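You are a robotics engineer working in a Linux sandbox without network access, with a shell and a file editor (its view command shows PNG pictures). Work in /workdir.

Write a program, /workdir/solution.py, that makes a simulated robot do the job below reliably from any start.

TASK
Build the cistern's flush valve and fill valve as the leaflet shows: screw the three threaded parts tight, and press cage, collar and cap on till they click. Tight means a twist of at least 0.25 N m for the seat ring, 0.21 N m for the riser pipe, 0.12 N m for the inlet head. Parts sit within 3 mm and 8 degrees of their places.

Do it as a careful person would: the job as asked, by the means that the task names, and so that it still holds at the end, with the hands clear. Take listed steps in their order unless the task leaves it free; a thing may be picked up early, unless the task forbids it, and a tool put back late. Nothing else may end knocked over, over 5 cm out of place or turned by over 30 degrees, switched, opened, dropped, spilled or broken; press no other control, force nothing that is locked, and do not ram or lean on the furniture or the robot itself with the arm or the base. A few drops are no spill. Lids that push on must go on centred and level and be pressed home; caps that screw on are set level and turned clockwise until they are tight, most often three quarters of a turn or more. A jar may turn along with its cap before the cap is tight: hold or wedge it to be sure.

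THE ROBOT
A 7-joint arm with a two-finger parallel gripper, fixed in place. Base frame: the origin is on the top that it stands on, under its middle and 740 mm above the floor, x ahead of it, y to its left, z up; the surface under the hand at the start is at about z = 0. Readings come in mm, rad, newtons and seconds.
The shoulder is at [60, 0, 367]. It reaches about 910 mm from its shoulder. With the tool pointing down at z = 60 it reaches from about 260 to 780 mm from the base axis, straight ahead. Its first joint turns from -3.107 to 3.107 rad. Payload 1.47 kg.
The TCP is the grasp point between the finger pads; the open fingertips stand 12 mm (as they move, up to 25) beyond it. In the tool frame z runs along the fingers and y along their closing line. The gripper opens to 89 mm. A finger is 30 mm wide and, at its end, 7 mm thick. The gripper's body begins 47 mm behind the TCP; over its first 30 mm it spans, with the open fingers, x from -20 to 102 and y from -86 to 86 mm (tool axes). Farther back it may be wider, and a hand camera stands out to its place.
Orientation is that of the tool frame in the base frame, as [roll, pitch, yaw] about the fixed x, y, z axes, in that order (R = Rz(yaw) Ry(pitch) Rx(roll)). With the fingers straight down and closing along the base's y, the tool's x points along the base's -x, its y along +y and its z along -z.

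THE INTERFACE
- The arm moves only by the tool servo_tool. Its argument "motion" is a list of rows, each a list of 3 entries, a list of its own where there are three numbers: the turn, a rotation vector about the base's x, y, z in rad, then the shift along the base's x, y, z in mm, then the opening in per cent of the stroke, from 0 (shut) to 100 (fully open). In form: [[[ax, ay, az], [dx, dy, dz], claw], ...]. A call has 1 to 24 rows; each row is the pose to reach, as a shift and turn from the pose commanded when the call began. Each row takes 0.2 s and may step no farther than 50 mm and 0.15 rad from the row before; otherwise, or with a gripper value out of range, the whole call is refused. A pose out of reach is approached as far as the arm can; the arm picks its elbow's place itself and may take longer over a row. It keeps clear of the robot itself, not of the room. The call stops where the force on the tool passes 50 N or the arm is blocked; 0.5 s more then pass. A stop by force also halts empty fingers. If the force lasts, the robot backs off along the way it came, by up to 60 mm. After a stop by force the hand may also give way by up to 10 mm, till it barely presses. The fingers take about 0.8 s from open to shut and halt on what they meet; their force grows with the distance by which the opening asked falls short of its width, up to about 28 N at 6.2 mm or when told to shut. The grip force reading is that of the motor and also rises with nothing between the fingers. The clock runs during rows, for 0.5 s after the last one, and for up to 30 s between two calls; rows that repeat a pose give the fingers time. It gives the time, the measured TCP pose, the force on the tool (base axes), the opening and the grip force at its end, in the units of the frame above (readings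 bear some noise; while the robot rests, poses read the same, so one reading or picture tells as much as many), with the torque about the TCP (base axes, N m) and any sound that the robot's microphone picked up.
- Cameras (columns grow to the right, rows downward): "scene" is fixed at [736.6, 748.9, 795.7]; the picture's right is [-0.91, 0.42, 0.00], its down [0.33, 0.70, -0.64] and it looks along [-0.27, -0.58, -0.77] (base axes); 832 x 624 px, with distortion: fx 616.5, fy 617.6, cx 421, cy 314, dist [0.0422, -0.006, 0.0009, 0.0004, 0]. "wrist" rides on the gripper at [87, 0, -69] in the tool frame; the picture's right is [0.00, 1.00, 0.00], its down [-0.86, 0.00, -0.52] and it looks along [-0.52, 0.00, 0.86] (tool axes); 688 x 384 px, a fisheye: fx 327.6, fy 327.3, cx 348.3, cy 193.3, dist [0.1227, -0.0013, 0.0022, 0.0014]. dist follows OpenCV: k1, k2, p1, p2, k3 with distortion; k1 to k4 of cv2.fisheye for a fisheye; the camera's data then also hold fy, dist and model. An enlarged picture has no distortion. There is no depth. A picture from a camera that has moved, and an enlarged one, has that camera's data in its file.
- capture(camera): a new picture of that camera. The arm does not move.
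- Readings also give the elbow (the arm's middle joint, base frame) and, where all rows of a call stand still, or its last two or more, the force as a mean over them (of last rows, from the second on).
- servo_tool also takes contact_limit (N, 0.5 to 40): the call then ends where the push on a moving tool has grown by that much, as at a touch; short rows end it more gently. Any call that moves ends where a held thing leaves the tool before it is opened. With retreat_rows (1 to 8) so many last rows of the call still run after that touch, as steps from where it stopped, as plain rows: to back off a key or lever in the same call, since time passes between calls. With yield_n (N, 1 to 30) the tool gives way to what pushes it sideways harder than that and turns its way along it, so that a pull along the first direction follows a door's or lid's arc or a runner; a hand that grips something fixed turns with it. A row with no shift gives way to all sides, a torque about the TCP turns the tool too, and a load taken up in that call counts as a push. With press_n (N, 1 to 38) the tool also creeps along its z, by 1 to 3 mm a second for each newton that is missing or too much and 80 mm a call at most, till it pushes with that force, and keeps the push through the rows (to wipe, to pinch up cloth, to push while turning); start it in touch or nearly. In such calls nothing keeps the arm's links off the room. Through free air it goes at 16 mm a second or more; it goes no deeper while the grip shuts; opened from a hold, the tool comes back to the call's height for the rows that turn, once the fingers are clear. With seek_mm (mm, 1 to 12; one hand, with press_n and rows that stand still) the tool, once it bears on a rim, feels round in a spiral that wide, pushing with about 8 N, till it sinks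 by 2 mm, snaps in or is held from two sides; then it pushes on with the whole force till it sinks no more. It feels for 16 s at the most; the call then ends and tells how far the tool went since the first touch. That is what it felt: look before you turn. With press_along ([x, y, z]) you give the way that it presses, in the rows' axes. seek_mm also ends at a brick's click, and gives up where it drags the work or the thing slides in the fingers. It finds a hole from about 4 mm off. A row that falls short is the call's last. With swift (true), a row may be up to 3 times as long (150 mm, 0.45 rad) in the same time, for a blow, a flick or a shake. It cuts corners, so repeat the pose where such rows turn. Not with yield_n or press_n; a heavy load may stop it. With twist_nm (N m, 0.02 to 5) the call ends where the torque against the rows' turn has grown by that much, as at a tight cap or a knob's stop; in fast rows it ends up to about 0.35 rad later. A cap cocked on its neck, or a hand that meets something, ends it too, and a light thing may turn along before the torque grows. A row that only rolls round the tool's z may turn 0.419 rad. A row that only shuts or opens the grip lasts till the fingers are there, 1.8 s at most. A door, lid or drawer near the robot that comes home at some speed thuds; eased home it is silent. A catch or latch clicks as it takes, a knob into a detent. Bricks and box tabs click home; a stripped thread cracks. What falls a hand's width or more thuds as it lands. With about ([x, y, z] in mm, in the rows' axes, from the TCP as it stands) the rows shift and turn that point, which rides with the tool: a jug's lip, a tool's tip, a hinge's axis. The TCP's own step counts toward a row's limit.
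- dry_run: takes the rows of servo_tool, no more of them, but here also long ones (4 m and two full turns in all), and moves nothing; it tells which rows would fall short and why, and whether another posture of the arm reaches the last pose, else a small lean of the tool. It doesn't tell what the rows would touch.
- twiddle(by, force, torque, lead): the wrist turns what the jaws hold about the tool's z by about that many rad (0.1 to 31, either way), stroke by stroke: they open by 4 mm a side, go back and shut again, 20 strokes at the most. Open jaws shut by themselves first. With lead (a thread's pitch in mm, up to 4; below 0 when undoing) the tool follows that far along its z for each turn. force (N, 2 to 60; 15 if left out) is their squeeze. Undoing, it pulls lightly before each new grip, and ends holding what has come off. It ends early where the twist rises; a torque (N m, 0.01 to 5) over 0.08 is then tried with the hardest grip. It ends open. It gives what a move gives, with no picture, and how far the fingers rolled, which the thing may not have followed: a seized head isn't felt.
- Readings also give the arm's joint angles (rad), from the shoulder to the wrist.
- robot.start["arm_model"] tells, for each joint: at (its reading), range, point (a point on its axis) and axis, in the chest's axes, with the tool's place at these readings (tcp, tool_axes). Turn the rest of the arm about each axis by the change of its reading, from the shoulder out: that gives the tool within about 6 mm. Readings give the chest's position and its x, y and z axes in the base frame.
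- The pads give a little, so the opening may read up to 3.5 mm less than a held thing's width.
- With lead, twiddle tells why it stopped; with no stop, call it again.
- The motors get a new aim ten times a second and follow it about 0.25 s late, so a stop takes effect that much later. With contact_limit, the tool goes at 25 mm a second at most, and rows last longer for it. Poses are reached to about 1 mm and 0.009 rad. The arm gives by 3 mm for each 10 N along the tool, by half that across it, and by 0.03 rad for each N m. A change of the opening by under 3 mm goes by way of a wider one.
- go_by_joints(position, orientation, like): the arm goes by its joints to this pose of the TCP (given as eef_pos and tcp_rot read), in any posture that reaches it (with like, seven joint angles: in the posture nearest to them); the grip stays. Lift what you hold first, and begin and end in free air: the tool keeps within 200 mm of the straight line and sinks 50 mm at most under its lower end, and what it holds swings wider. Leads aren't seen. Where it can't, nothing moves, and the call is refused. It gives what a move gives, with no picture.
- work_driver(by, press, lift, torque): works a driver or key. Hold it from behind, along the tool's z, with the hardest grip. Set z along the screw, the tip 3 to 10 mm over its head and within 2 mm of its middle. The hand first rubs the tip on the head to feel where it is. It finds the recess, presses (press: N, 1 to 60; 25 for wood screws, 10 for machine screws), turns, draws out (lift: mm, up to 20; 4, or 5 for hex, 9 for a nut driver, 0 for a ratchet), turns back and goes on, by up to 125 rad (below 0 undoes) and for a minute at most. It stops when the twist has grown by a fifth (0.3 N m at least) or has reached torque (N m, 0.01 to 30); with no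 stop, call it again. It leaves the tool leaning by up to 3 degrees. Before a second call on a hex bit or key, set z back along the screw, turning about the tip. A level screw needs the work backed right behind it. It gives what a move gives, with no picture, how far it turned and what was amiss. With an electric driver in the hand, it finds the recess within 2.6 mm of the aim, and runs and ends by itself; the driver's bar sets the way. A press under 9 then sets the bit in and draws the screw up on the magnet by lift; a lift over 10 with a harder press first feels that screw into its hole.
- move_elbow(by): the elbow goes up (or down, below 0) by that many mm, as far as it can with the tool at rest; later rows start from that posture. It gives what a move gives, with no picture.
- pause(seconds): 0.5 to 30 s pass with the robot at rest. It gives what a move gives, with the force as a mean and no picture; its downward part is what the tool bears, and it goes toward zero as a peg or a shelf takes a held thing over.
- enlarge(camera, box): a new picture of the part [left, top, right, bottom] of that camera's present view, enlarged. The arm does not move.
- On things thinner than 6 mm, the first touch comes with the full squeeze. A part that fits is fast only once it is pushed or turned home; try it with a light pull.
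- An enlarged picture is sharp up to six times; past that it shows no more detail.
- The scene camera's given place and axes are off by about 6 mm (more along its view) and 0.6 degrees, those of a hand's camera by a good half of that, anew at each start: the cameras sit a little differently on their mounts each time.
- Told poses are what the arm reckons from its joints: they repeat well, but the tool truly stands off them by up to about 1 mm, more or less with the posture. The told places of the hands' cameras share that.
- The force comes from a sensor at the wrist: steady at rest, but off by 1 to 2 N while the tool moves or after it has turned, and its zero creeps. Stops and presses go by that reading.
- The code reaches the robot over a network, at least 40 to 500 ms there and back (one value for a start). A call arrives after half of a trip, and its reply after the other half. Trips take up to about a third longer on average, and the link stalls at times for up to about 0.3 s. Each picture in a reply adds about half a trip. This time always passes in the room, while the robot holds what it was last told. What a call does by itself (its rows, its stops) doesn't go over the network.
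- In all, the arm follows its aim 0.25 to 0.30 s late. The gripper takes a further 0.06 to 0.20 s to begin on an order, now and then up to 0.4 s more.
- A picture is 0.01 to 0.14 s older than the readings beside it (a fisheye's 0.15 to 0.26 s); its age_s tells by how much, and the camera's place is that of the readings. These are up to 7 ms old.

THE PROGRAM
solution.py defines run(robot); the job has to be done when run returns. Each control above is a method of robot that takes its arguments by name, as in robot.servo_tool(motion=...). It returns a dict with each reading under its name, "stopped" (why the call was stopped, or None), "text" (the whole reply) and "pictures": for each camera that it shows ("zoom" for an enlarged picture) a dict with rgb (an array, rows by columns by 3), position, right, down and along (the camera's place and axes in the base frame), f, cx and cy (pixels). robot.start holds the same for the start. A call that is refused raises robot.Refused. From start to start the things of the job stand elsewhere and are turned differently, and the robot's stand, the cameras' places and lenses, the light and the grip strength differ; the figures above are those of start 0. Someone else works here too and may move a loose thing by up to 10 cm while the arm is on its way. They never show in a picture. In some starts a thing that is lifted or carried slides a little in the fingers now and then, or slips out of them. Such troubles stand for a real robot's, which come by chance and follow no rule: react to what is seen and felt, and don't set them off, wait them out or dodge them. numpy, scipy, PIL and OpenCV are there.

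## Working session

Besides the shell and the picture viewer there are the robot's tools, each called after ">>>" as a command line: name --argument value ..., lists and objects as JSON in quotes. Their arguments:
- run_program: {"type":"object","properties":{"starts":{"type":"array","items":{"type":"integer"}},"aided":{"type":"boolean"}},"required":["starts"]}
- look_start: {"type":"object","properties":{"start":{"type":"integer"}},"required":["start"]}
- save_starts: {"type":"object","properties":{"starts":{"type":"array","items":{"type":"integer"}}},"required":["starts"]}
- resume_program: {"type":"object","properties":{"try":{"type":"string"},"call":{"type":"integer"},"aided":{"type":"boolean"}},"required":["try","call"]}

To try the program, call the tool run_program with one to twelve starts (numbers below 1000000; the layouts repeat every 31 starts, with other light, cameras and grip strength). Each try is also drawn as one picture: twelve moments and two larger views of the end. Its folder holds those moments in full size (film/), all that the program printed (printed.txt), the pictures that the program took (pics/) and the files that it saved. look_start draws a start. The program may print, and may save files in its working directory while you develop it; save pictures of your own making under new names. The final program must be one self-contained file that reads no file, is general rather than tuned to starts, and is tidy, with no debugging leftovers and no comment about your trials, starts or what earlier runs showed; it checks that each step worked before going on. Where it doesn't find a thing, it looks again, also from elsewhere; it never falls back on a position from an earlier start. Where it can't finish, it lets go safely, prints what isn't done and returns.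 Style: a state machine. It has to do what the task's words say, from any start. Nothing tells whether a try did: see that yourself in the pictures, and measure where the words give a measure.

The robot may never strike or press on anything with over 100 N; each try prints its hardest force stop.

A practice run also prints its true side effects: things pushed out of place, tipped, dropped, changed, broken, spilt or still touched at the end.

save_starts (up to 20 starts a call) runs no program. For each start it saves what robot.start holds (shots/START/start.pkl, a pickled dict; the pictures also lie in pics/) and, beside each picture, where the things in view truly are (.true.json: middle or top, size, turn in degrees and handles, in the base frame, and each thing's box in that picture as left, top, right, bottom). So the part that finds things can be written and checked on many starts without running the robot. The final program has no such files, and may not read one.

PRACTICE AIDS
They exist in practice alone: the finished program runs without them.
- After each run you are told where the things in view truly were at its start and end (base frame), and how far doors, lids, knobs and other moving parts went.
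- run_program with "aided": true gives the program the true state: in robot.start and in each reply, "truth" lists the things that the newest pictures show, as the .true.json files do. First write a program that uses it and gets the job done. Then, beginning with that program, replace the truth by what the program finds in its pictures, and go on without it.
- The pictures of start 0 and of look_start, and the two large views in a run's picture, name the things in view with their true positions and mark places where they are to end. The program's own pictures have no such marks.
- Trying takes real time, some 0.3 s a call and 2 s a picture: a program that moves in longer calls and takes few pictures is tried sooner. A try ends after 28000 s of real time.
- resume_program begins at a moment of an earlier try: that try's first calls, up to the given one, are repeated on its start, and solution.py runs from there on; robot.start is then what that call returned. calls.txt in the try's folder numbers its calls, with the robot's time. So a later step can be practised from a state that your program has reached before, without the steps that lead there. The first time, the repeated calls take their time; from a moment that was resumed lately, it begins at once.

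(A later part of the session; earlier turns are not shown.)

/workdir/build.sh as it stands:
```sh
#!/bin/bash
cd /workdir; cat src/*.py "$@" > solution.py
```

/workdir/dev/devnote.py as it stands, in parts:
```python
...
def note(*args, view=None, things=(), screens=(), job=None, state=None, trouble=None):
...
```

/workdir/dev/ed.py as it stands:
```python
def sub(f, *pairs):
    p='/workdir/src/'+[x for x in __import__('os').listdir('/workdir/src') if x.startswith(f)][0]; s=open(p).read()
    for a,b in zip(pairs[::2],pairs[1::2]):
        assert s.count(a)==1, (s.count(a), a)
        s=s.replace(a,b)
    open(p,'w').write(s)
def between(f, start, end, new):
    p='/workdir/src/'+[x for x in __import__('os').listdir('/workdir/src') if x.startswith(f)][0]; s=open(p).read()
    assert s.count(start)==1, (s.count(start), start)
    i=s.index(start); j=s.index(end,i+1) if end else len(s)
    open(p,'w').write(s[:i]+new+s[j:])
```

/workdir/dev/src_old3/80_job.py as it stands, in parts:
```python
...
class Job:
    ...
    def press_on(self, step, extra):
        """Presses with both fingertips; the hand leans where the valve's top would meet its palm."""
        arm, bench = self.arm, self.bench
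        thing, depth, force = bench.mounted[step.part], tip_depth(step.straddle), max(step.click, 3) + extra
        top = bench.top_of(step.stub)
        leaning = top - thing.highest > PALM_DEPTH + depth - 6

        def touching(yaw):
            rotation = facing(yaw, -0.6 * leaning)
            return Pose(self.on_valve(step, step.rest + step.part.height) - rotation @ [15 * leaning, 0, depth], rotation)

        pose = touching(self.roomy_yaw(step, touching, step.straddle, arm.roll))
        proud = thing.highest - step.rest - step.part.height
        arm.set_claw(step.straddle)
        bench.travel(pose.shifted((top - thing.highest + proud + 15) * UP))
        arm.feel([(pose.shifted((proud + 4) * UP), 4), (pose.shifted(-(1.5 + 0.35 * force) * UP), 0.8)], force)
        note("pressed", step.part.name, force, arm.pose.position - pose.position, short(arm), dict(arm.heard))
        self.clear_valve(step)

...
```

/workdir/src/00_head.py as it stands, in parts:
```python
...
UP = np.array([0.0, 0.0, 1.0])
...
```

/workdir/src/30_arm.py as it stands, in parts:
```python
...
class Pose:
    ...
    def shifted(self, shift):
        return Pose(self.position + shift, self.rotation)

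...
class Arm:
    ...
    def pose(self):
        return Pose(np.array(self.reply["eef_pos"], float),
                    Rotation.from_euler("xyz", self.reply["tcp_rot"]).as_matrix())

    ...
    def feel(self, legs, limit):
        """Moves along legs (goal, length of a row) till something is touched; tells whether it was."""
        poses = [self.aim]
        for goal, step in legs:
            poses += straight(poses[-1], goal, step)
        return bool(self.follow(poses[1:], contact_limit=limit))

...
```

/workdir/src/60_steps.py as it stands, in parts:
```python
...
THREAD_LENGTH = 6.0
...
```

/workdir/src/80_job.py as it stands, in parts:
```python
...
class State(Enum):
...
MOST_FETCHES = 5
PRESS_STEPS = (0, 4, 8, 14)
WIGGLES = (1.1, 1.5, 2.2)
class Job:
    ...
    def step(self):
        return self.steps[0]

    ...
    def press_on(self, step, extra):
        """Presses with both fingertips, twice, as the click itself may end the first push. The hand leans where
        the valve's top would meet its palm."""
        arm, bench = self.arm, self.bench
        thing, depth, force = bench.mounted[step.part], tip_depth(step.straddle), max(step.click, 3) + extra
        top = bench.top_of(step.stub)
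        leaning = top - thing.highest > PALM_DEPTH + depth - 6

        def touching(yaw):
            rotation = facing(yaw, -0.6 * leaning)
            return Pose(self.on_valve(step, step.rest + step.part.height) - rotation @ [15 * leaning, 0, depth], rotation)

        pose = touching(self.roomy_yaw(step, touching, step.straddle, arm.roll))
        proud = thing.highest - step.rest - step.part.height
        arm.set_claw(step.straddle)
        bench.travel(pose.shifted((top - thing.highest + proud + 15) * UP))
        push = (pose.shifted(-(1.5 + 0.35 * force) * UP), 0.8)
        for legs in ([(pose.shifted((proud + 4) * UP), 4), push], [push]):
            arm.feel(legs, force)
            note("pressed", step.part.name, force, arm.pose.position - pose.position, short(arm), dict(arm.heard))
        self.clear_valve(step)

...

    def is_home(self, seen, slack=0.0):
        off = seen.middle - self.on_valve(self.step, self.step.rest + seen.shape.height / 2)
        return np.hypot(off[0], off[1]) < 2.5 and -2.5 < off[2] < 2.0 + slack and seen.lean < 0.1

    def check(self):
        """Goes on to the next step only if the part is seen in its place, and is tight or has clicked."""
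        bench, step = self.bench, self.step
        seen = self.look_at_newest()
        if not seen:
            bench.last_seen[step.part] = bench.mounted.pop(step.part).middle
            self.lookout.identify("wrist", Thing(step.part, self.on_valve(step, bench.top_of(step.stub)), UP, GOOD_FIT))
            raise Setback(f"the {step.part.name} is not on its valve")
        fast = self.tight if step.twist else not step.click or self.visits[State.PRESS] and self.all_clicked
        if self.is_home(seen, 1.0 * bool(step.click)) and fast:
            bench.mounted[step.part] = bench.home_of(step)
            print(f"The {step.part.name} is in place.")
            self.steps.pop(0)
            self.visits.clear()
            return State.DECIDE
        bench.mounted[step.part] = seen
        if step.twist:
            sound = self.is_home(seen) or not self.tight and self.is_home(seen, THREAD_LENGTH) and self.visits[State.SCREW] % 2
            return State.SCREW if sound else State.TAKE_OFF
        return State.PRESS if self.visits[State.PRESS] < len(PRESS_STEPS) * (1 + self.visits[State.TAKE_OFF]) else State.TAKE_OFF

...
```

```bash
cd /workdir; awk '/collar slipped/{f=1} f' runs/033_start97/trace.txt | grep -v refresh | cut -c1-210 | head -60; grep -h "pressed" runs/033_*/trace.txt | grep -v "'pop': 0" | awk '{print $1,$2,$3,$4,$5,$(NF-3),$(NF-2),$(NF-1),$NF}'
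```

```text
Setback: the overflow collar slipped out of the fingers.
 253.3 ===== RECOVER outlet gasket overflow collar call 150 real 402 cpu 48
 263.5 ===== DECIDE outlet gasket overflow collar call 153 real 410 cpu 48
 263.5 ===== SEARCH outlet gasket overflow collar call 153 real 410 cpu 48
 269.6 identify wrist overflow collar 0.30 ((fill float, 0.09), (overflow collar, 0.07)) [609.71 364.07 22] [0.000 0.000 1.000]  <n040>
 269.6 identify scene overflow collar 0.45 ((fill float, 0.09), (overflow collar, 0.17)) [617.13 387.12 14] [0.000 0.000 1.000]  <n041>
 269.6 identify wrist overflow collar 0.62 ((fill float, 0.18), (overflow collar, 0.71)) [612.63 383.76 19.62] [0.548 0.793 0.267]  <n042>
 269.6 ===== DECIDE outlet gasket overflow collar call 161 real 430 cpu 52
 269.6 ===== PICK outlet gasket guide cage call 161 real 431 cpu 52
 269.6 grip ([799.1 0.51 102.72 0 -0 -0.5], 0.50, -27.10, False, 60.00, 72, 43.80) 
 284.2 identify wrist guide cage 0.70 ((guide cage, 0.77)) [757 390.16 46.5] [0.000 0.000 1.000]  <n043>
 284.2 grip ([798.94 0.51 102.72 0 -0 -0.5], 0.50, -27.10, False, 60.00, 72, 35.80) 
 292.3 gripped 55.70 56 27.70 (0.20, 0.00, 0.20) [0.153 0.254 0.179] 
 294.3 ===== DECIDE outlet gasket guide cage call 172 real 451 cpu 53
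 294.3 ===== SET_DOWN outlet gasket guide cage call 172 real 451 cpu 53
 295.7 in hand [-27.19 -0.23 49.11] [0.485 0.002 -0.875] moved [0.371 -0.230 -0.097] 0.78  <n044>
 304.8 in hand [-27.17 -0.16 49.22] [0.485 0.003 -0.874] moved [0.017 0.071 0.106] 0.78  <n045>
 311.9 set down [620.71 219.64 46.78] [-0.003 0.000 1.000] 0.19 (0.10, -0.30, 1.50) 
 315.3 ===== DECIDE outlet gasket guide cage call 182 real 485 cpu 58
 315.3 ===== PICK outlet gasket overflow collar call 182 real 486 cpu 58
 315.3 grip ([687.41 0.61 33.16 0.35 0 0], 0.00, -15.57, False, 19.29, 56.00, 53.70) 
 324.4 identify wrist overflow collar 0.60 ((fill float, 0.14), (overflow collar, 0.80)) [611.58 383.36 19.06] [0.543 0.796 0.266]  <n046>
 324.4 grip ([686.29 0.62 32.59 0.36 0 0], 0.00, -15.57, False, 19.00, 56.00, 45.72) 
 333.2 gripped 39.70 40.00 28.10 (0.10, -0.30, -0.20) [-0.160 -0.124 -0.392] 
 335.0 ===== DECIDE outlet gasket overflow collar call 194 real 507 cpu 60
 335.0 ===== SET_DOWN outlet gasket overflow collar call 194 real 507 cpu 60
 336.4 in hand [-15.53 -0.24 12.36] [0.963 -0.000 -0.268] moved [-0.159 -0.244 -0.798] 0.84  <n047>
 344.8 in hand [-14.2 -0 12.89] [0.964 0.000 -0.268] moved [1.33 0.24 0.53] 0.80  <n048>
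 353.1 set down [481.53 320.11 17.53] [0.232 0.033 0.972] 0.19 (0.20, 0.10, 0.50) 
 356.6 ===== DECIDE outlet gasket overflow collar call 204 real 542 cpu 63
 356.6 ===== PICK outlet gasket outlet gasket call 204 real 543 cpu 63
 356.6 grip ([486.86 0.07 22.73 0 0 0], 0.00, 0.00, False, 32.00, 73, -11.20) 
 356.6 straighten (1.02, 0.60, -0.16, 2.28, -2.27, 0.81, 2.97) [525 0.65 84.37 -0.52 -0.53 -0.92] [486.86 0.07 122.63 0 0 0] 
 368.6 grip ([488.53 0.08 22.73 0 0 0], 0.00, 0.00, False, 31.27, 73, -19.20) 
 373.4 identify wrist outlet gasket 0.90 ((outlet gasket, 0.84)) [547.03 36.98 4] [0.000 0.000 1.000]  <n049>
 373.4 grip ([488.43 0.08 22.73 0 0 0], 0.00, 0.00, False, 31.35, 73, -19.20) 
 381.0 gripped 56.30 57 27.50 (-0.20, 0.20, 0.00) [0.272 0.423 0.273] 
 382.7 ===== DECIDE outlet gasket outlet gasket call 219 real 574 cpu 65
 382.7 ===== MOUNT outlet gasket outlet gasket call 219 real 574 cpu 65
 387.6 in hand [-0.89 0.19 18.49] [-0.001 -0.000 -1.000] moved [-0.566 0.192 -0.508] 0.67  <n050>
 387.6 guide [-0.214 -0.098 -0.150] [0.003 0.002 1.000] 0.75  <n051>
 400.6 lowered [0.310 0.315 0.307] -0.50 True (0.10, -0.10, 0.50) {'snap': 0, 'pop': 0} 
 403.7 ===== CHECK outlet gasket outlet gasket call 229 real 612 cpu 68
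 405.2 mounted [0.005 0.300 -0.364] [0.003 0.002 1.000] 0.84 0.68  <n052>
The outlet gasket is in place.
 405.2 ===== DECIDE inlet washer outlet gasket call 231 real 618 cpu 68
 405.2 ===== PICK inlet washer inlet washer call 231 real 618 cpu 68
 405.2 grip ([374.86 -0.15 25.97 0 0 0], 0.00, 0.00, False, 28.19, 46, -11.20) 
 411.2 identify wrist riser pipe 0.26 ((riser pipe, 0.20)) [346.66 -197.55 81] [0.000 0.000 1.000]  <n053>
 411.2 grip ([375.72 -0.15 25.97 0 0 0], 0.00, 0.00, False, 28.89, 46, -19.20) 
 417.7 identify wrist inlet washer 0.60 ((inlet washer, 0.96)) [431.04 -54.3 4] [0.000 0.000 1.000]  <n054>
 417.7 grip ([374.99 -0.15 25.97 0 0 0], 0.00, 0.00, False, 28.35, 46, -19.20) 
 425.2 gripped 30.10 30 28.20 (0.00, -0.10, -0.10) [0.064 0.203 0.128] 
 427.0 ===== DECIDE inlet washer inlet washer call 247 real 646 cpu 70
 427.0 ===== MOUNT inlet washer inlet washer call 247 real 646 cpu 70
 432.7 in hand [-0.48 0.08 21.63] [-0.006 0.003 -1.000] moved [-0.486 0.078 -0.471] 0.92  <n055>
 432.7 guide [0.178 0.087 -0.149] [-0.000 0.001 1.000] 0.94  <n056>
 444.2 lowered [0.337 -0.406 -0.025] -0.50 True (-0.10, 0.20, 0.30) {'snap': 0, 'pop': 0} 
 447.6 ===== CHECK inlet washer inlet washer call 258 real 673 cpu 70
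 449.1 mounted [0.696 -0.280 0.454] [-0.020 -0.005 1.000] 0.90 0.76  <n057>
1187.7 pressed overflow collar 4 {'snap': 2, 'pop': 1}
1189.8 pressed overflow collar 4 {'snap': 2, 'pop': 1}
1202.3 pressed guide cage 4 {'snap': 2, 'pop': 1}
1204.1 pressed guide cage 4 {'snap': 2, 'pop': 1}
1218.3 pressed overflow collar 8 {'snap': 2, 'pop': 1}
1220.6 pressed overflow collar 8 {'snap': 2, 'pop': 1}
1233.7 pressed guide cage 8 {'snap': 2, 'pop': 1}
1236.1 pressed guide cage 8 {'snap': 2, 'pop': 1}
1250.2 pressed overflow collar 12 {'snap': 2, 'pop': 1}
1251.3 pressed overflow collar 12 {'snap': 2, 'pop': 1}
1265.1 pressed guide cage 12 {'snap': 3, 'pop': 1}
1267.7 pressed guide cage 12 {'snap': 3, 'pop': 1}
1328.1 pressed head cap 18 {'snap': 4, 'pop': 1}
1331.0 pressed head cap 18 {'snap': 4, 'pop': 1}
943.2 pressed overflow collar 4 {'snap': 2, 'pop': 1}
955.0 pressed guide cage 4 {'snap': 2, 'pop': 1}
956.6 pressed guide cage 4 {'snap': 2, 'pop': 1}
967.3 pressed overflow collar 8 {'snap': 2, 'pop': 1}
968.2 pressed overflow collar 8 {'snap': 2, 'pop': 1}
980.6 pressed guide cage 8 {'snap': 3, 'pop': 1}
982.4 pressed guide cage 8 {'snap': 3, 'pop': 1}
1024.8 pressed head cap 18 {'snap': 4, 'pop': 1}
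1028.1 pressed head cap 18 {'snap': 4, 'pop': 1}
```

```bash
cd /workdir; for s in 94 96 97 98 99 103 104 105 109 112 113; do echo "--- $s"; awk '/MOUNT guide cage/{f=1} /PICK diaphragm/{f=0} /MOUNT overflow collar/{f=1} /PICK head cap/{f=0} f' runs/033_start$s/trace.txt | grep -E "lowered|pressed|guide \[|in hand" | sed -E 's/eef_pos.*ft_force/F/; s/\| wrist_torque.*\{/{/' | cut -c1-170 | head -11; done
```

```text
--- 94
 676.1 in hand [-0.03 -0.49 53.17] [-0.001 -0.001 -1.000] moved [0.236 -0.487 -0.526] 0.63  <n079>
 676.1 guide [-0.042 -0.583 0.417] [0.001 0.001 1.000] 0.85  <n080>
 693.9 lowered [0.33 0.72 1.63] 0.50 False (0.00, -0.20, 2.20) {'snap': 0, 'pop': 0} 
 713.9 pressed guide cage 4 [0.297 0.325 0.658] F: [-0.5, 0.1, 0.6] {'snap': 1, 'pop': 0} 
 715.3 pressed guide cage 4 [0.497 0.325 0.658] F: [-0.1, -0.1, 0.5] {'snap': 1, 'pop': 0} 
 770.1 in hand [-0.33 -0.58 23.15] [0.013 0.002 -1.000] moved [-0.015 -0.580 -0.051] 0.70  <n088>
 770.1 guide [0.146 -0.481 0.610] [-0.003 -0.001 1.000] 0.80  <n089>
 779.2 lowered [0.193 0.339 0.749] -0.50 False (-0.40, -0.20, 2.10) {'snap': 1, 'pop': 0} 
 789.7 pressed overflow collar 4 [0.697 0.025 0.246] F: [0.2, -0.1, 0.1] {'snap': 2, 'pop': 0} 
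 791.4 pressed overflow collar 4 [0.797 0.125 0.246] F: [-0.1, -0.1, 0.5] {'snap': 2, 'pop': 0} 
--- 96
 777.5 in hand [0.57 -0.02 51.63] [0.000 -0.006 -1.000] moved [0.81 -0.02 -1.07] 0.65  <n077>
 777.5 guide [-0.281 -0.140 0.678] [-0.002 0.002 1.000] 0.82  <n078>
 797.0 lowered [0.89 0.4 3.17] 2.00 True (-0.20, -0.30, 0.40) {'snap': 0, 'pop': 0} 
 816.6 pressed guide cage 4 [0.37 -0.13 2.06] F: [-0.1, 0.1, -0.3] {'snap': 1, 'pop': 0} 
 818.5 pressed guide cage 4 [0.47 0.47 1.16] F: [-0.4, -0.3, 0.7] {'snap': 1, 'pop': 0} 
 885.4 in hand [-0.25 -0.53 22.47] [0.004 -0.000 -1.000] moved [-0.377 -0.530 -0.332] 0.72  <n086>
 885.4 guide [0.163 -0.037 0.638] [-0.003 0.002 1.000] 0.83  <n087>
 895.7 lowered [-0.068 0.466 0.133] -0.50 False (-0.10, 0.10, 0.70) {'snap': 2, 'pop': 0} 
 905.0 pressed overflow collar 4 [0.57 0.17 1.05] F: [0.3, -0.3, 0.5] {'snap': 2, 'pop': 0} 
 906.8 pressed overflow collar 4 [0.67 0.07 1.05] F: [0.2, 0.2, 1.0] {'snap': 2, 'pop': 0} 
--- 97
1048.7 in hand [0.47 -0.04 51.81] [-0.001 0.002 -1.000] moved [0.269 -0.043 -0.889] 0.67  <n091>
1048.7 guide [-0.618 -0.375 0.503] [-0.001 -0.000 1.000] 0.81  <n092>
1068.6 lowered [0.78 -0.01 1.99] 2.00 False (-0.10, -0.20, -0.20) {'snap': 0, 'pop': 0} 
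1089.6 pressed guide cage 4 [0.291 0.033 0.258] F: [0.2, 0.0, 0.0] {'snap': 1, 'pop': 0} 
1091.6 pressed guide cage 4 [0.691 0.233 0.258] F: [-0.3, -0.1, 0.4] {'snap': 1, 'pop': 0} 
1165.7 in hand [-0.64 0.16 23.08] [0.003 0.002 -1.000] moved [-0.737 0.157 -0.022] 0.75  <n100>
1165.7 guide [-0.552 -0.389 0.479] [-0.008 -0.002 1.000] 0.84  <n101>
1177.2 lowered [0.598 0.209 0.019] -0.50 False (-0.70, -0.60, 0.70) {'snap': 2, 'pop': 0} 
1187.7 pressed overflow collar 4 [0.891 0.033 0.046] F: [-0.1, 0.1, 0.2] {'snap': 2, 'pop': 1} 
1189.8 pressed overflow collar 4 [0.891 -0.067 0.046] F: [0.1, 0.4, 0.3] {'snap': 2, 'pop': 1} 
1202.3 pressed guide cage 4 [0.58 0.27 1.08] F: [-0.2, 0.0, 0.9] {'snap': 2, 'pop': 1} 
--- 98
 825.9 in hand [0.22 0.07 52.48] [-0.001 -0.001 -1.000] moved [0.356 0.074 -0.625] 0.68  <n087>
 825.9 guide [0.660 -0.298 0.339] [0.001 -0.000 1.000] 0.84  <n088>
 844.5 lowered [-0.34 0.45 1.72] 1.50 False (-0.50, -0.30, 0.10) {'snap': 0, 'pop': 0} 
 865.2 pressed guide cage 4 [0.019 0.278 0.258] F: [-0.4, 0.2, 1.7] {'snap': 1, 'pop': 0} 
 866.8 pressed guide cage 4 [0.419 0.278 0.258] F: [-0.7, -0.1, 0.5] {'snap': 1, 'pop': 0} 
 921.3 in hand [-0.4 0.06 23.26] [0.008 -0.001 -1.000] moved [-0.230 0.057 -0.139] 0.78  <n096>
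 921.3 guide [0.973 -0.247 0.310] [-0.002 -0.001 1.000] 0.84  <n097>
 931.8 lowered [-0.813 0.499 0.836] -0.50 False (0.20, -0.10, 1.10) {'snap': 1, 'pop': 0} 
 941.3 pressed overflow collar 4 [0.419 0.078 0.146] F: [0.1, -0.3, 0.5] {'snap': 2, 'pop': 0} 
 943.2 pressed overflow collar 4 [0.319 0.278 0.146] F: [-0.3, 0.0, 0.9] {'snap': 2, 'pop': 1} 
 955.0 pressed guide cage 4 [-0.419 0.702 0.483] F: [0.2, -0.1, 0.7] {'snap': 2, 'pop': 1} 
--- 99
 829.3 in hand [0.29 -0.48 51.83] [0.002 -0.002 -1.000] moved [0.75 -0.48 -1.37] 0.77  <n076>
 829.3 guide [-0.283 -0.398 0.873] [-0.000 0.002 1.000] 0.81  <n077>
 849.4 lowered [0.9 -0 2.47] 2.00 True (0.00, -0.20, 0.70) {'snap': 0, 'pop': 0} 
 863.4 pressed guide cage 4 [0.039 -0.468 0.358] F: [-0.3, 0.2, 0.7] {'snap': 1, 'pop': 0} 
 864.7 pressed guide cage 4 [0.239 -0.468 0.458] F: [-0.1, 0.1, 0.4] {'snap': 1, 'pop': 0} 
 925.0 in hand [-0.13 -0.43 22.57] [0.007 -0.007 -1.000] moved [-0.273 -0.427 -0.534] 0.77  <n085>
 925.0 guide [-0.1 -0.38 1.1] [0.000 0.001 1.000] 0.84  <n086>
 935.2 lowered [-0.058 0.654 0.236] -0.50 False (-0.40, -0.60, 2.40) {'snap': 2, 'pop': 0} 
 944.6 pressed overflow collar 4 [0.639 0.032 0.346] F: [0.1, -0.1, 0.4] {'snap': 2, 'pop': 0} 
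 946.3 pressed overflow collar 4 [0.739 0.032 0.346] F: [-0.1, 0.1, 0.5] {'snap': 2, 'pop': 0} 
--- 103
 673.6 in hand [-0.37 -0.54 52.39] [0.001 -0.007 -1.000] moved [-0.423 -0.544 -0.804] 0.69  <n082>
 673.6 guide [-0.100 -0.422 0.502] [-0.000 0.001 1.000] 0.78  <n083>
 691.2 lowered [0.26 0.33 2.11] 1.50 False (-0.10, 0.00, 0.20) {'snap': 0, 'pop': 0} 
 704.2 pressed guide cage 4 [-0.151 0.332 0.458] F: [-0.9, -0.2, 0.7] {'snap': 1, 'pop': 0} 
 705.6 pressed guide cage 4 [0.049 0.332 0.458] F: [0.1, 0.2, 0.5] {'snap': 1, 'pop': 0} 
 758.6 in hand [0.05 -0.59 23.05] [0.009 -0.001 -1.000] moved [-0.338 -0.588 -0.349] 0.77  <n091>
 758.6 guide [0.227 -0.442 0.860] [-0.004 0.000 1.000] 0.86  <n092>
 768.3 lowered [0.242 -0.040 0.051] -0.50 False (0.20, -0.20, 1.90) {'snap': 2, 'pop': 0} 
 776.8 pressed overflow collar 4 [0.849 0.432 0.446] F: [-0.4, -0.1, 0.9] {'snap': 2, 'pop': 0} 
 778.6 pressed overflow collar 4 [0.649 0.532 0.446] F: [0.3, 0.0, 0.6] {'snap': 2, 'pop': 0} 
--- 104
 621.3 in hand [0.28 -0.02 53.14] [0.004 0.003 -1.000] moved [-0.005 -0.021 -0.362] 0.65  <n072>
 621.3 guide [-0.063 -0.660 0.328] [-0.000 -0.000 1.000] 0.81  <n073>
 640.0 lowered [0.32 0.46 1.66] 0.50 False (0.00, -0.10, 1.50) {'snap': 0, 'pop': 0} 
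 659.3 pressed guide cage 4 [-0.084 -0.196 0.658] F: [-0.7, -0.5, 1.2] {'snap': 1, 'pop': 0} 
 660.6 pressed guide cage 4 [0.216 0.004 0.658] F: [-0.2, -0.6, 3.7] {'snap': 1, 'pop': 0} 
 709.1 in hand [0.21 0.07 23.25] [0.004 0.003 -1.000] moved [-0.083 0.073 0.153] 0.76  <n081>
 709.1 guide [0.384 -0.644 0.370] [-0.003 -0.001 1.000] 0.88  <n082>
 717.7 lowered [-0.091 0.411 -0.351] -0.50 False (-0.20, -0.10, -0.30) {'snap': 2, 'pop': 0} 
 726.6 pressed overflow collar 4 [0.516 0.204 0.546] F: [-0.1, -0.3, 0.8] {'snap': 2, 'pop': 0} 
 728.1 pressed overflow collar 4 [0.316 0.304 0.446] F: [-0.3, -0.2, 0.9] {'snap': 2, 'pop': 0} 
--- 105
 842.5 in hand [0.37 0.45 54.13] [0.001 0.000 -1.000] moved [1.01 0.45 0.03] 0.73  <n080>
 842.5 guide [0.365 -0.713 -0.061] [-0.002 0.002 1.000] 0.83  <n081>
 862.6 lowered [-0.02 0.99 1.07] -0.50 False (0.00, 0.00, 2.30) {'snap': 0, 'pop': 0} 
 877.0 pressed guide cage 4 [0.756 0.413 -0.442] F: [0.6, -0.2, 4.1] {'snap': 1, 'pop': 0} 
 878.0 pressed guide cage 4 [0.756 0.413 -0.442] F: [0.4, -0.3, 3.9] | mean force: [0.43, -0.11, 3.9] {'snap': 1, 'pop': 0} 
 934.4 in hand [0.3 0.36 23.98] [0.002 -0.002 -1.000] moved [0.383 0.357 0.783] 0.77  <n089>
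 934.4 guide [-0.004 -0.421 -0.254] [-0.005 0.001 1.000] 0.86  <n090>
 943.9 lowered [0.27 0.15 7.42] -0.50 True (-0.40, -0.10, 0.40) {'snap': 1, 'pop': 0} 
 949.9 lowered [0.297 -0.069 0.118] -0.50 False (-0.60, -0.10, 1.90) {'snap': 1, 'pop': 0} 
 960.2 pressed overflow collar 4 [-0.144 0.013 -0.554] F: [0.3, -0.1, 0.5] {'snap': 2, 'pop': 0} 
 961.9 pressed overflow collar 4 [0.756 0.013 -0.554] F: [-0.6, -0.4, 3.9] {'snap': 2, 'pop': 0} 
--- 109
 775.2 in hand [-0.04 0.06 52.65] [-0.001 -0.001 -1.000] moved [0.163 0.065 -0.752] 0.69  <n082>
 775.2 guide [0.462 0.051 0.572] [-0.000 -0.000 1.000] 0.82  <n083>
 793.7 lowered [-0.61 -0.18 1.95] 1.00 False (-0.80, 0.20, 1.30) {'snap': 0, 'pop': 0} 
 812.8 pressed guide cage 4 [0.340 -0.188 -0.242] F: [-0.3, 0.0, 0.7] {'snap': 1, 'pop': 0} 
 814.4 pressed guide cage 4 [0.340 -0.188 -0.242] F: [-0.7, 0.1, 0.5] {'snap': 1, 'pop': 0} 
 873.0 in hand [-0.03 0.17 22.91] [0.008 -0.000 -1.000] moved [-0.733 0.170 0.012] 0.72  <n091>
 873.0 guide [0.331 -0.342 0.632] [-0.004 -0.002 1.000] 0.81  <n092>
 882.9 lowered [-0.271 0.164 0.688] -0.50 False (0.30, 0.10, 2.10) {'snap': 1, 'pop': 0} 
 892.4 pressed overflow collar 4 [0.440 -0.088 -0.354] F: [0.5, 0.2, 0.6] {'snap': 2, 'pop': 0} 
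 894.3 pressed overflow collar 4 [0.540 0.112 -0.354] F: [0.0, -0.6, 1.3] {'snap': 2, 'pop': 0} 
--- 112
 731.2 in hand [1.09 -1.08 53.75] [-0.004 0.005 -1.000] moved [0.99 -1.08 0.05] 0.69  <n077>
 731.2 guide [-0.250 -0.427 0.163] [-0.004 -0.001 1.000] 0.81  <n078>
 749.4 lowered [0.665 0.742 0.851] 0.00 False (-0.40, -0.20, 1.10) {'snap': 0, 'pop': 0} 
 762.8 pressed guide cage 4 [0.684 0.270 -0.042] F: [-0.3, -0.2, 6.0] {'snap': 1, 'pop': 0} 
 763.7 pressed guide cage 4 [0.684 0.270 -0.042] F: [-0.2, -0.6, 5.9] | mean force: [-0.13, -0.51, 5.89] {'snap': 1, 'pop': 0} 
 813.8 in hand [-0.69 -0.49 23.34] [0.002 0.001 -1.000] moved [-0.418 -0.485 0.836] 0.76  <n086>
 813.8 guide [-0.271 -0.509 -0.136] [-0.007 -0.003 1.000] 0.87  <n087>
 822.0 lowered [-0.26 -0.24 6.76] -0.50 True (-0.30, 0.10, -0.10) {'snap': 1, 'pop': 0} 
 827.5 lowered [0.139 0.159 0.265] -0.50 False (0.00, -0.40, 1.00) {'snap': 1, 'pop': 0} 
 837.0 pressed overflow collar 4 [0.184 -0.530 -0.054] F: [0.1, -0.6, 0.5] {'snap': 2, 'pop': 0} 
 838.8 pressed overflow collar 4 [0.384 -0.530 -0.054] F: [0.2, -0.2, 1.1] {'snap': 2, 'pop': 0} 
--- 113
 879.0 in hand [1.15 0.4 48.31] [-0.032 -0.001 -0.999] moved [1.73 0.4 -4.79] 0.66  <n090>
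 879.0 guide [0.527 -0.745 0.473] [-0.002 0.004 1.000] 0.80  <n091>
 898.3 lowered [-0.68 0.54 5.68] 5.50 False (-0.30, -0.20, 0.70) {'snap': 0, 'pop': 0} 
 918.3 pressed guide cage 4 [0.403 -0.137 0.458] F: [-0.1, 0.1, 0.7] {'snap': 1, 'pop': 0} 
 920.0 pressed guide cage 4 [0.603 -0.237 0.458] F: [-0.1, 0.1, 0.5] {'snap': 1, 'pop': 0} 
 980.5 in hand [-0.08 0.58 22.73] [0.001 -0.003 -1.000] moved [0.167 0.580 -0.371] 0.76  <n099>
 980.5 guide [0.497 -0.413 0.519] [-0.005 0.005 1.000] 0.84  <n100>
 989.8 lowered [0.72 -0.14 8.17] -0.50 True (-0.20, 0.10, 0.30) {'snap': 1, 'pop': 0} 
 995.6 lowered [0.274 -0.199 -0.031] -0.50 False (-0.10, 0.10, 0.50) {'snap': 2, 'pop': 0} 
1005.1 pressed overflow collar 4 [0.603 0.163 0.046] F: [-0.3, 0.0, 0.6] {'snap': 2, 'pop': 0} 
1006.8 pressed overflow collar 4 [0.703 0.063 0.046] F: [-0.4, 0.4, 0.7] {'snap': 2, 'pop': 0} 
```

```bash
cd /workdir; diff dev/src_old3/80_job.py src/80_job.py | grep -n -i -E "press|click" | cut -c1-200; for s in 94 96 97 98 99 103 104 105 109 112 113; do echo -n "$s: "; awk '/MOUNT overflow collar/{f=1} /PICK head cap/{f=0} f' runs/033_start$s/trace.txt | grep -E " mounted" | awk '{printf "%s %s %s  ", $3,$4,$5}'; echo; done;  for d in runs/026_* runs/023_*; do echo -n "$d: "; awk '/MOUNT overflow collar/{f=1} /PICK head cap/{f=0} f' $d/trace.txt | grep -E " mounted|pressed|lowered" | awk '{if($2=="mounted")printf "%s %s %s  ", $3,$4,$5; else printf "%s(%s%s) ",$2,$(NF-2),$NF}'; echo; done
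```

```text
52:<         """Presses with both fingertips; the hand leans where the valve's top would meet its palm."""
54:>         """Presses with both fingertips, twice, as the click itself may end the first push. The hand leans where
58:<         note("pressed", step.part.name, force, arm.pose.position - pose.position, short(arm), dict(arm.heard))
63:>             note("pressed", step.part.name, force, arm.pose.position - pose.position, short(arm), dict(arm.heard))
65:<         fast = self.tight if step.twist else self.all_clicked or not step.click
67:>         fast = self.tight if step.twist else not step.click or self.visits[State.PRESS] and self.all_clicked
94: [-0.02 -0.31 1.05]  [-0.433 -0.582 -0.046]  
96: [0.402 0.454 0.259]  [0.119 0.600 0.056]  
97: [0.187 0.052 -0.492]  [0.420 0.130 0.121]  [0.335 0.177 0.100]  [-0.022 0.232 0.229]  
98: [0.608 -0.283 -0.327]  [0.418 -0.119 0.089]  [0.406 0.130 0.192]  
99: [-0.235 -0.401 0.824]  [-0.414 -0.279 0.830]  
103: [0.714 -0.410 0.204]  [0.425 -0.158 0.264]  
104: [0.392 0.071 -0.112]  [0.397 0.191 -0.141]  
105: [0.325 -0.604 0.238]  [0.09 -0.18 -1.03]  
109: [0.067 -0.229 -0.230]  [0.144 0.097 -0.277]  
112: [0.219 -0.237 0.474]  [-0.277 -0.265 -0.300]  
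113: [1.07 -0.05 0.03]  [0.997 -0.100 -0.095]  
runs/026_start68: 
runs/026_start69: lowered(1,0}) [-0.156 0.016 0.613]  pressed(2,0}) [-0.315 -0.274 -0.341]  
runs/026_start70: lowered(2,0}) [-0.256 0.518 0.388]  
runs/026_start75: lowered(1,0}) lowered(1,0}) [-0.180 0.252 0.656]  pressed(2,0}) [-0.300 0.325 -0.429]  
runs/026_start77: lowered(2,0}) [0.948 -0.153 -0.057]  
runs/026_start79: lowered(1,0}) lowered(1,0}) [-0.031 -0.229 -0.151]  
runs/026_start80: lowered(1,0}) lowered(2,0}) [-0.472 0.248 0.146]  
runs/026_start82: 
runs/026_start84: lowered(1,0}) lowered(1,1}) [-0.24 -0.68 1.09]  pressed(2,1}) pressed(2,1}) [-0.137 -0.700 0.367]  pressed(2,1}) pressed(3,1}) [-0.104 -0.460 0.377]  
runs/026_start86: lowered(2,0}) [0.643 -0.278 0.455]  
runs/026_start89: lowered(1,0}) [0.14 0.29 1.06]  pressed(2,0}) [-0.217 0.136 0.325]  
runs/026_start90: lowered(1,0}) lowered(2,0}) [0.559 0.303 -0.027]  
runs/023_start33: lowered(2,0}) [0.234 0.050 0.006]  
runs/023_start40: lowered(2,0}) [-0.302 -0.233 -0.612]  
runs/023_start48: 
runs/023_start56: lowered(1,0}) [0.429 -0.239 0.969]  pressed(2,0}) [0.623 -0.436 -0.044]  
```

```bash
cd /workdir; awk '/MOUNT guide cage/{f=1} f' runs/026_start79/trace.txt | grep -v -E "refresh|grip |identify" | sed -E 's/eef_pos.*ft_force/F/; s/\| wrist_torque.*\{/{/' | cut -c1-170; grep -n -E "snap|pop" runs/026_start79/log.txt | sed -E 's/joint angles.*elbow//' | cut -c1-420; cat runs/027_start79/trace.txt | head -20 | cut -c1-200
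```

```text
 805.3 ===== MOUNT guide cage guide cage call 479 real 1269 cpu 98
 810.0 in hand [0 -0.01 52.83] [-0.002 -0.003 -1.000] moved [0.582 -0.011 -0.972] 0.60  <n078>
 810.0 guide [0.135 0.214 0.735] [0.001 -0.004 1.000] 0.83  <n079>
 829.2 lowered [-0.05 -0.12 2.07] 1.00 False (0.00, 0.00, 1.40) {'snap': 0, 'pop': 0} 
 832.7 ===== CHECK guide cage guide cage call 491 real 1303 cpu 101
 834.0 mounted [0.04 0.31 1.79] [0.001 -0.008 1.000] 0.76 0.65  <n080>
 834.0 ===== PRESS guide cage guide cage call 493 real 1312 cpu 107
 849.3 pressed guide cage 4 [-0.411 0.095 0.158] F: [0.0, -0.4, 1.0] {'snap': 1, 'pop': 0} 
 851.5 ===== CHECK guide cage guide cage call 497 real 1325 cpu 107
 852.8 mounted [0.417 0.712 0.449] [0.001 -0.008 1.000] 0.80 0.63  <n081>
The guide cage is in place.
 852.8 ===== DECIDE diaphragm guide cage call 499 real 1328 cpu 108
 852.8 ===== PICK diaphragm diaphragm call 499 real 1328 cpu 108
 867.9 gripped 11.80 12 20.70 (-0.20, 0.00, 0.00) [0.384 0.220 0.082] 
 869.5 ===== DECIDE diaphragm diaphragm call 511 real 1341 cpu 108
 869.5 ===== MOUNT diaphragm diaphragm call 511 real 1341 cpu 108
 876.7 in hand [0.49 0.1 22.78] [-0.001 0.001 -1.000] moved [0.748 0.101 -0.721] 0.81  <n083>
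 876.7 guide [-0.087 0.453 0.819] [-0.000 0.001 1.000] 0.85  <n084>
 883.2 lowered [0.06 -0.57 3.22] 3.50 False (-0.50, -0.30, 0.50) {'snap': 1, 'pop': 0} 
 885.9 ===== CHECK diaphragm diaphragm call 521 real 1358 cpu 109
 887.1 mounted [0.068 -0.071 0.483] [0.001 -0.002 1.000] 0.82 0.63  <n085>
The diaphragm is in place.
 887.1 ===== DECIDE overflow collar diaphragm call 523 real 1361 cpu 109
 887.1 ===== PICK overflow collar overflow collar call 523 real 1361 cpu 109
 901.0 gripped 39.60 40 20.20 (0.10, 0.10, 0.30) [-0.385 0.572 -0.289] 
 902.6 ===== DECIDE overflow collar overflow collar call 534 real 1375 cpu 110
 902.6 ===== MOUNT overflow collar overflow collar call 534 real 1375 cpu 110
 907.5 in hand [-0.94 0.4 22.61] [0.007 0.001 -1.000] moved [-0.351 0.400 0.008] 0.72  <n087>
 907.5 guide [0.543 -0.037 0.716] [-0.000 -0.009 1.000] 0.83  <n088>
 916.9 lowered [-0.16 0.39 8.09] -0.50 True (0.10, -0.40, 0.60) {'snap': 1, 'pop': 0} 
 922.8 lowered [-0.991 0.037 0.687] -0.50 False (0.40, -0.40, 2.60) {'snap': 1, 'pop': 0} 
 925.6 ===== CHECK overflow collar overflow collar call 546 real 1411 cpu 113
 926.9 mounted [-0.031 -0.229 -0.151] [0.005 0.002 1.000] 0.79 0.68  <n089>
The overflow collar is in place.
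 926.9 ===== DECIDE head cap overflow collar call 548 real 1415 cpu 115
 926.9 ===== PICK head cap head cap call 548 real 1415 cpu 115
 942.8 gripped 40.70 41 20.90 (-0.10, -0.10, 0.00) [-0.251 0.302 -0.084] 
 944.4 ===== DECIDE head cap head cap call 559 real 1429 cpu 116
 944.4 ===== MOUNT head cap head cap call 559 real 1429 cpu 116
 950.3 in hand [0.43 0.12 16.57] [0.005 0.003 -1.000] moved [0.161 0.122 -0.635] 0.91  <n091>
 950.3 guide [-0.151 0.282 0.881] [0.002 -0.001 1.000] 0.83  <n092>
 957.8 lowered [-0.34 0.18 8.24] -0.50 True (-0.10, -0.30, 0.40) {'snap': 2, 'pop': 0} 
 963.7 lowered [-0.11 -0.07 1.54] -0.50 True (0.10, -0.30, 0.80) {'snap': 2, 'pop': 0} 
 967.1 ===== CHECK head cap head cap call 571 real 1459 cpu 117
 968.3 mounted [-0.19 0.38 1.8] [0.005 0.002 1.000] 0.90 0.86  <n093>
 968.3 ===== PRESS head cap head cap call 573 real 1461 cpu 117
 975.2 pressed head cap 18 [0.279 -0.266 0.236] F: [-0.1, -0.4, 0.9] {'snap': 3, 'pop': 0} 
 976.7 ===== CHECK head cap head cap call 576 real 1469 cpu 117
 977.9 mounted [-0.161 -0.075 0.444] [0.005 0.002 1.000] 0.88 0.84  <n094>
The head cap is in place.
 977.9 ===== DECIDE () head cap call 578 real 1471 cpu 117
 977.9 ===== FINISH () head cap call 578 real 1471 cpu 117
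Both valves are built.
496:496 servo_tool {'contact_limit': 4, 'rows': 4, 'last': '([-0.000 -0.000 0.000], [0 0 -2.96], 49.55)'} -> clock: 849.3 | eef_pos: [279.3, 455.6, 172.6] | tcp_rot: [3.14, -0.002, 1.119] | ft_force: [0.0, -0.4, 1.0] | wrist_torque: [-0.01, 0.03, 0.0] | opening: 44.0 | grasp_force: 0.3 | : [158.0, 114.9, 623.9] | joints allow a turn about the tool's z of: [3.142, -3.665] | heard: snap | stopped in row 4: the force on
545:545 servo_tool {'rows': 1, 'last': '([0.000 0.000 0.000], [0.000 0.000 0.000], 58.56)'} -> clock: 924.0 | eef_pos: [279.2, 456.5, 229.0] | tcp_rot: [3.142, -0.007, 1.121] | ft_force: [0.1, -0.3, 0.0] | mean force: [0.08, -0.25, 0.61] | wrist_torque: [0.05, 0.0, 0.0] | opening: 52.2 | grasp_force: 0.0 | : [131.0, 97.1, 638.9] | joints allow a turn about the tool's z of: [3.142, -3.665] | heard: snap
575:575 servo_tool {'contact_limit': 18, 'rows': 21, 'last': '([-0.001 0.000 0.000], [0.02 0.06 -24.65], 15.77)'} -> clock: 975.2 | eef_pos: [280.5, 340.1, 232.2] | tcp_rot: [3.141, 0.0, 0.999] | ft_force: [-0.1, -0.4, 0.9] | wrist_torque: [-0.03, 0.06, 0.0] | opening: 14.1 | grasp_force: 0.0 | : [71.0, 29.1, 663.1] | joints allow a turn about the tool's z of: [3.142, -2.967] | heard: snap | stopped in row 21: the fo
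 427.5 ===== SCREW riser pipe riser pipe call 252 real 411 cpu 1
 427.5 sector [60 60 60 60 60 60 60 60 60 60 60 60 60 60 60 60 60 60 60] [2 3 4 5 6 7 8 9 10 11 12 13 14 15 16] 
 433.9 first stroke eef_pos: [280.4, 339.9, 166.2] | ft_force: [1.2, -3.5, -2.9] | wrist_torque: [0.15, 0.11, 0.06] | opening: 20.0 | grasp_force: 20.5 
 433.9 sector [60 60 60 60 60 60 60 60 60 60 60 60 60 60 60 60 60 60 60] [2 3 4 5 6 7 8 9 10 11 12 13 14 15 16] 
 445.1 stroke 3.67 eef_pos: [280.1, 339.9, 165.0] | ft_force: [1.2, -1.5, -5.2] | wrist_torque: [0.16, 0.19, 0.03] | opening: 20.0 | grasp_force: 21.0 
 456.9 stroke 3.67 eef_pos: [279.9, 340.1, 163.5] | ft_force: [1.6, -1.7, -5.2] | wrist_torque: [0.17, 0.26, 0.05] | opening: 19.6 | grasp_force: 21.2 
 468.0 stroke 3.67 eef_pos: [280.1, 339.9, 162.9] | ft_force: [1.7, -4.0, -4.6] | wrist_torque: [0.2, 0.18, 0.08] | opening: 19.6 | grasp_force: 21.1 
 479.2 stroke 3.67 eef_pos: [280.3, 339.8, 161.5] | ft_force: [2.0, -3.9, -4.1] | wrist_torque: [0.18, 0.17, 0.08] | opening: 20.0 | grasp_force: 20.8 
 487.3 stroke 1.22 eef_pos: [280.1, 341.5, 160.8] | ft_force: [1.3, 1.6, -3.7] | wrist_torque: [0.15, 0.21, 0.03] | opening: 20.0 | grasp_force: 20.9 | stopped in row 6: the torque grew by the amount 
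 496.4 tighten True eef_pos: [279.8, 339.1, 160.8] | ft_force: [-0.4, 0.6, -0.9] | wrist_torque: [0.01, 0.05, -0.12] | opening: 19.6 | grasp_force: 20.4 | stopped in row 9: the torque grew by the amou
 524.3 ===== CHECK riser pipe riser pipe call 328 real 594 cpu 2
 525.6 mounted [-0.554 0.013 -0.347] [-0.000 -0.004 1.000] 0.59 0.63  <n001>
The riser pipe is in place.
 525.6 ===== DECIDE flush seal riser pipe call 330 real 599 cpu 4
 525.6 ===== PICK flush seal flush seal call 330 real 599 cpu 4
 525.6 grip ([588.72 1.4 26.49 0 0 0], 0.00, 0.00, False, 50.69, 56, -11.20) 
 533.4 refresh guide cage (0.67, [1.16 -0.89 0]) 
 533.4 refresh overflow collar (0.82, [0.894 -0.084 0.000]) 
 533.4 refresh flush seal (0.93, [-0.626 0.137 0.000]) 
 533.4 grip ([588.75 1.4 26.49 0 0 0], 0.00, 0.00, False, 51.94, 56, -19.20) 
```

```bash
cd /workdir/dev; python3 - <<'E'
from ed import *
sub('80','''        """Presses with both fingertips, twice, as the click itself may end the first push. The hand leans where
        the valve's top would meet its palm."""
''','''        """Presses with both fingertips; the hand leans where the valve's top would meet its palm."""
''','''        push = (pose.shifted(-(1.5 + 0.35 * force) * UP), 0.8)
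        for legs in ([(pose.shifted((proud + 4) * UP), 4), push], [push]):
            arm.feel(legs, force)
            note(''','''        arm.feel([(pose.shifted((proud + 4) * UP), 4), (pose.shifted(-(1.5 + 0.35 * force) * UP), 0.8)], force)
        note(''','''        fast = self.tight if step.twist else not step.click or self.visits[State.PRESS] and self.all_clicked
        if self.is_home(seen, 1.0 * bool(step.click)) and fast:
''','''        if self.is_done(seen):
''','''    def check(self):
''','''    def is_done(self, seen):
        """A click may end a push early, so a part that has clicked but stands proud is pressed once more."""
        if self.step.click:
            return self.all_clicked and self.is_home(seen, 1.0 if self.visits[State.PRESS] > 1 else -1.2)
        return self.is_home(seen) and (self.tight or not self.step.twist)

    def check(self):
''','PRESS_STEPS = (0, 4, 8, 14)','PRESS_STEPS = (0, 3, 8, 14)')
E
cd ..; ./build.sh dev/devnote.py; python3 dev/smoke.py
```

```text
UNDEFINED hook in run
unused globals: ['os', 'run']
unused methods: []
smoke OK, reached enlarge
```

```bash
cd /workdir/dev; python3 - <<'E'
from ed import *
sub('80','def is_home(self, seen, slack=0.0):','def is_home(self, seen, proud=2.0):','< 2.0 + slack and','< proud and','1.0 if self.visits[State.PRESS] > 1 else -1.2','3.0 if self.visits[State.PRESS] > 1 else 0.8',
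'''            sound = self.is_home(seen) or not self.tight and self.is_home(seen, THREAD_LENGTH) and self.visits[State.SCREW] % 2
            return State.SCREW if sound else State.TAKE_OFF
''','''            under_way = not self.tight and self.is_home(seen, THREAD_LENGTH + 2) and self.visits[State.SCREW] % 2
            return State.SCREW if under_way or self.is_home(seen) else State.TAKE_OFF
''')
E
cd ..; ./build.sh dev/devnote.py; python3 dev/smoke.py
```

```text
UNDEFINED hook in run
unused globals: ['os', 'run']
unused methods: []
smoke OK, reached enlarge
```

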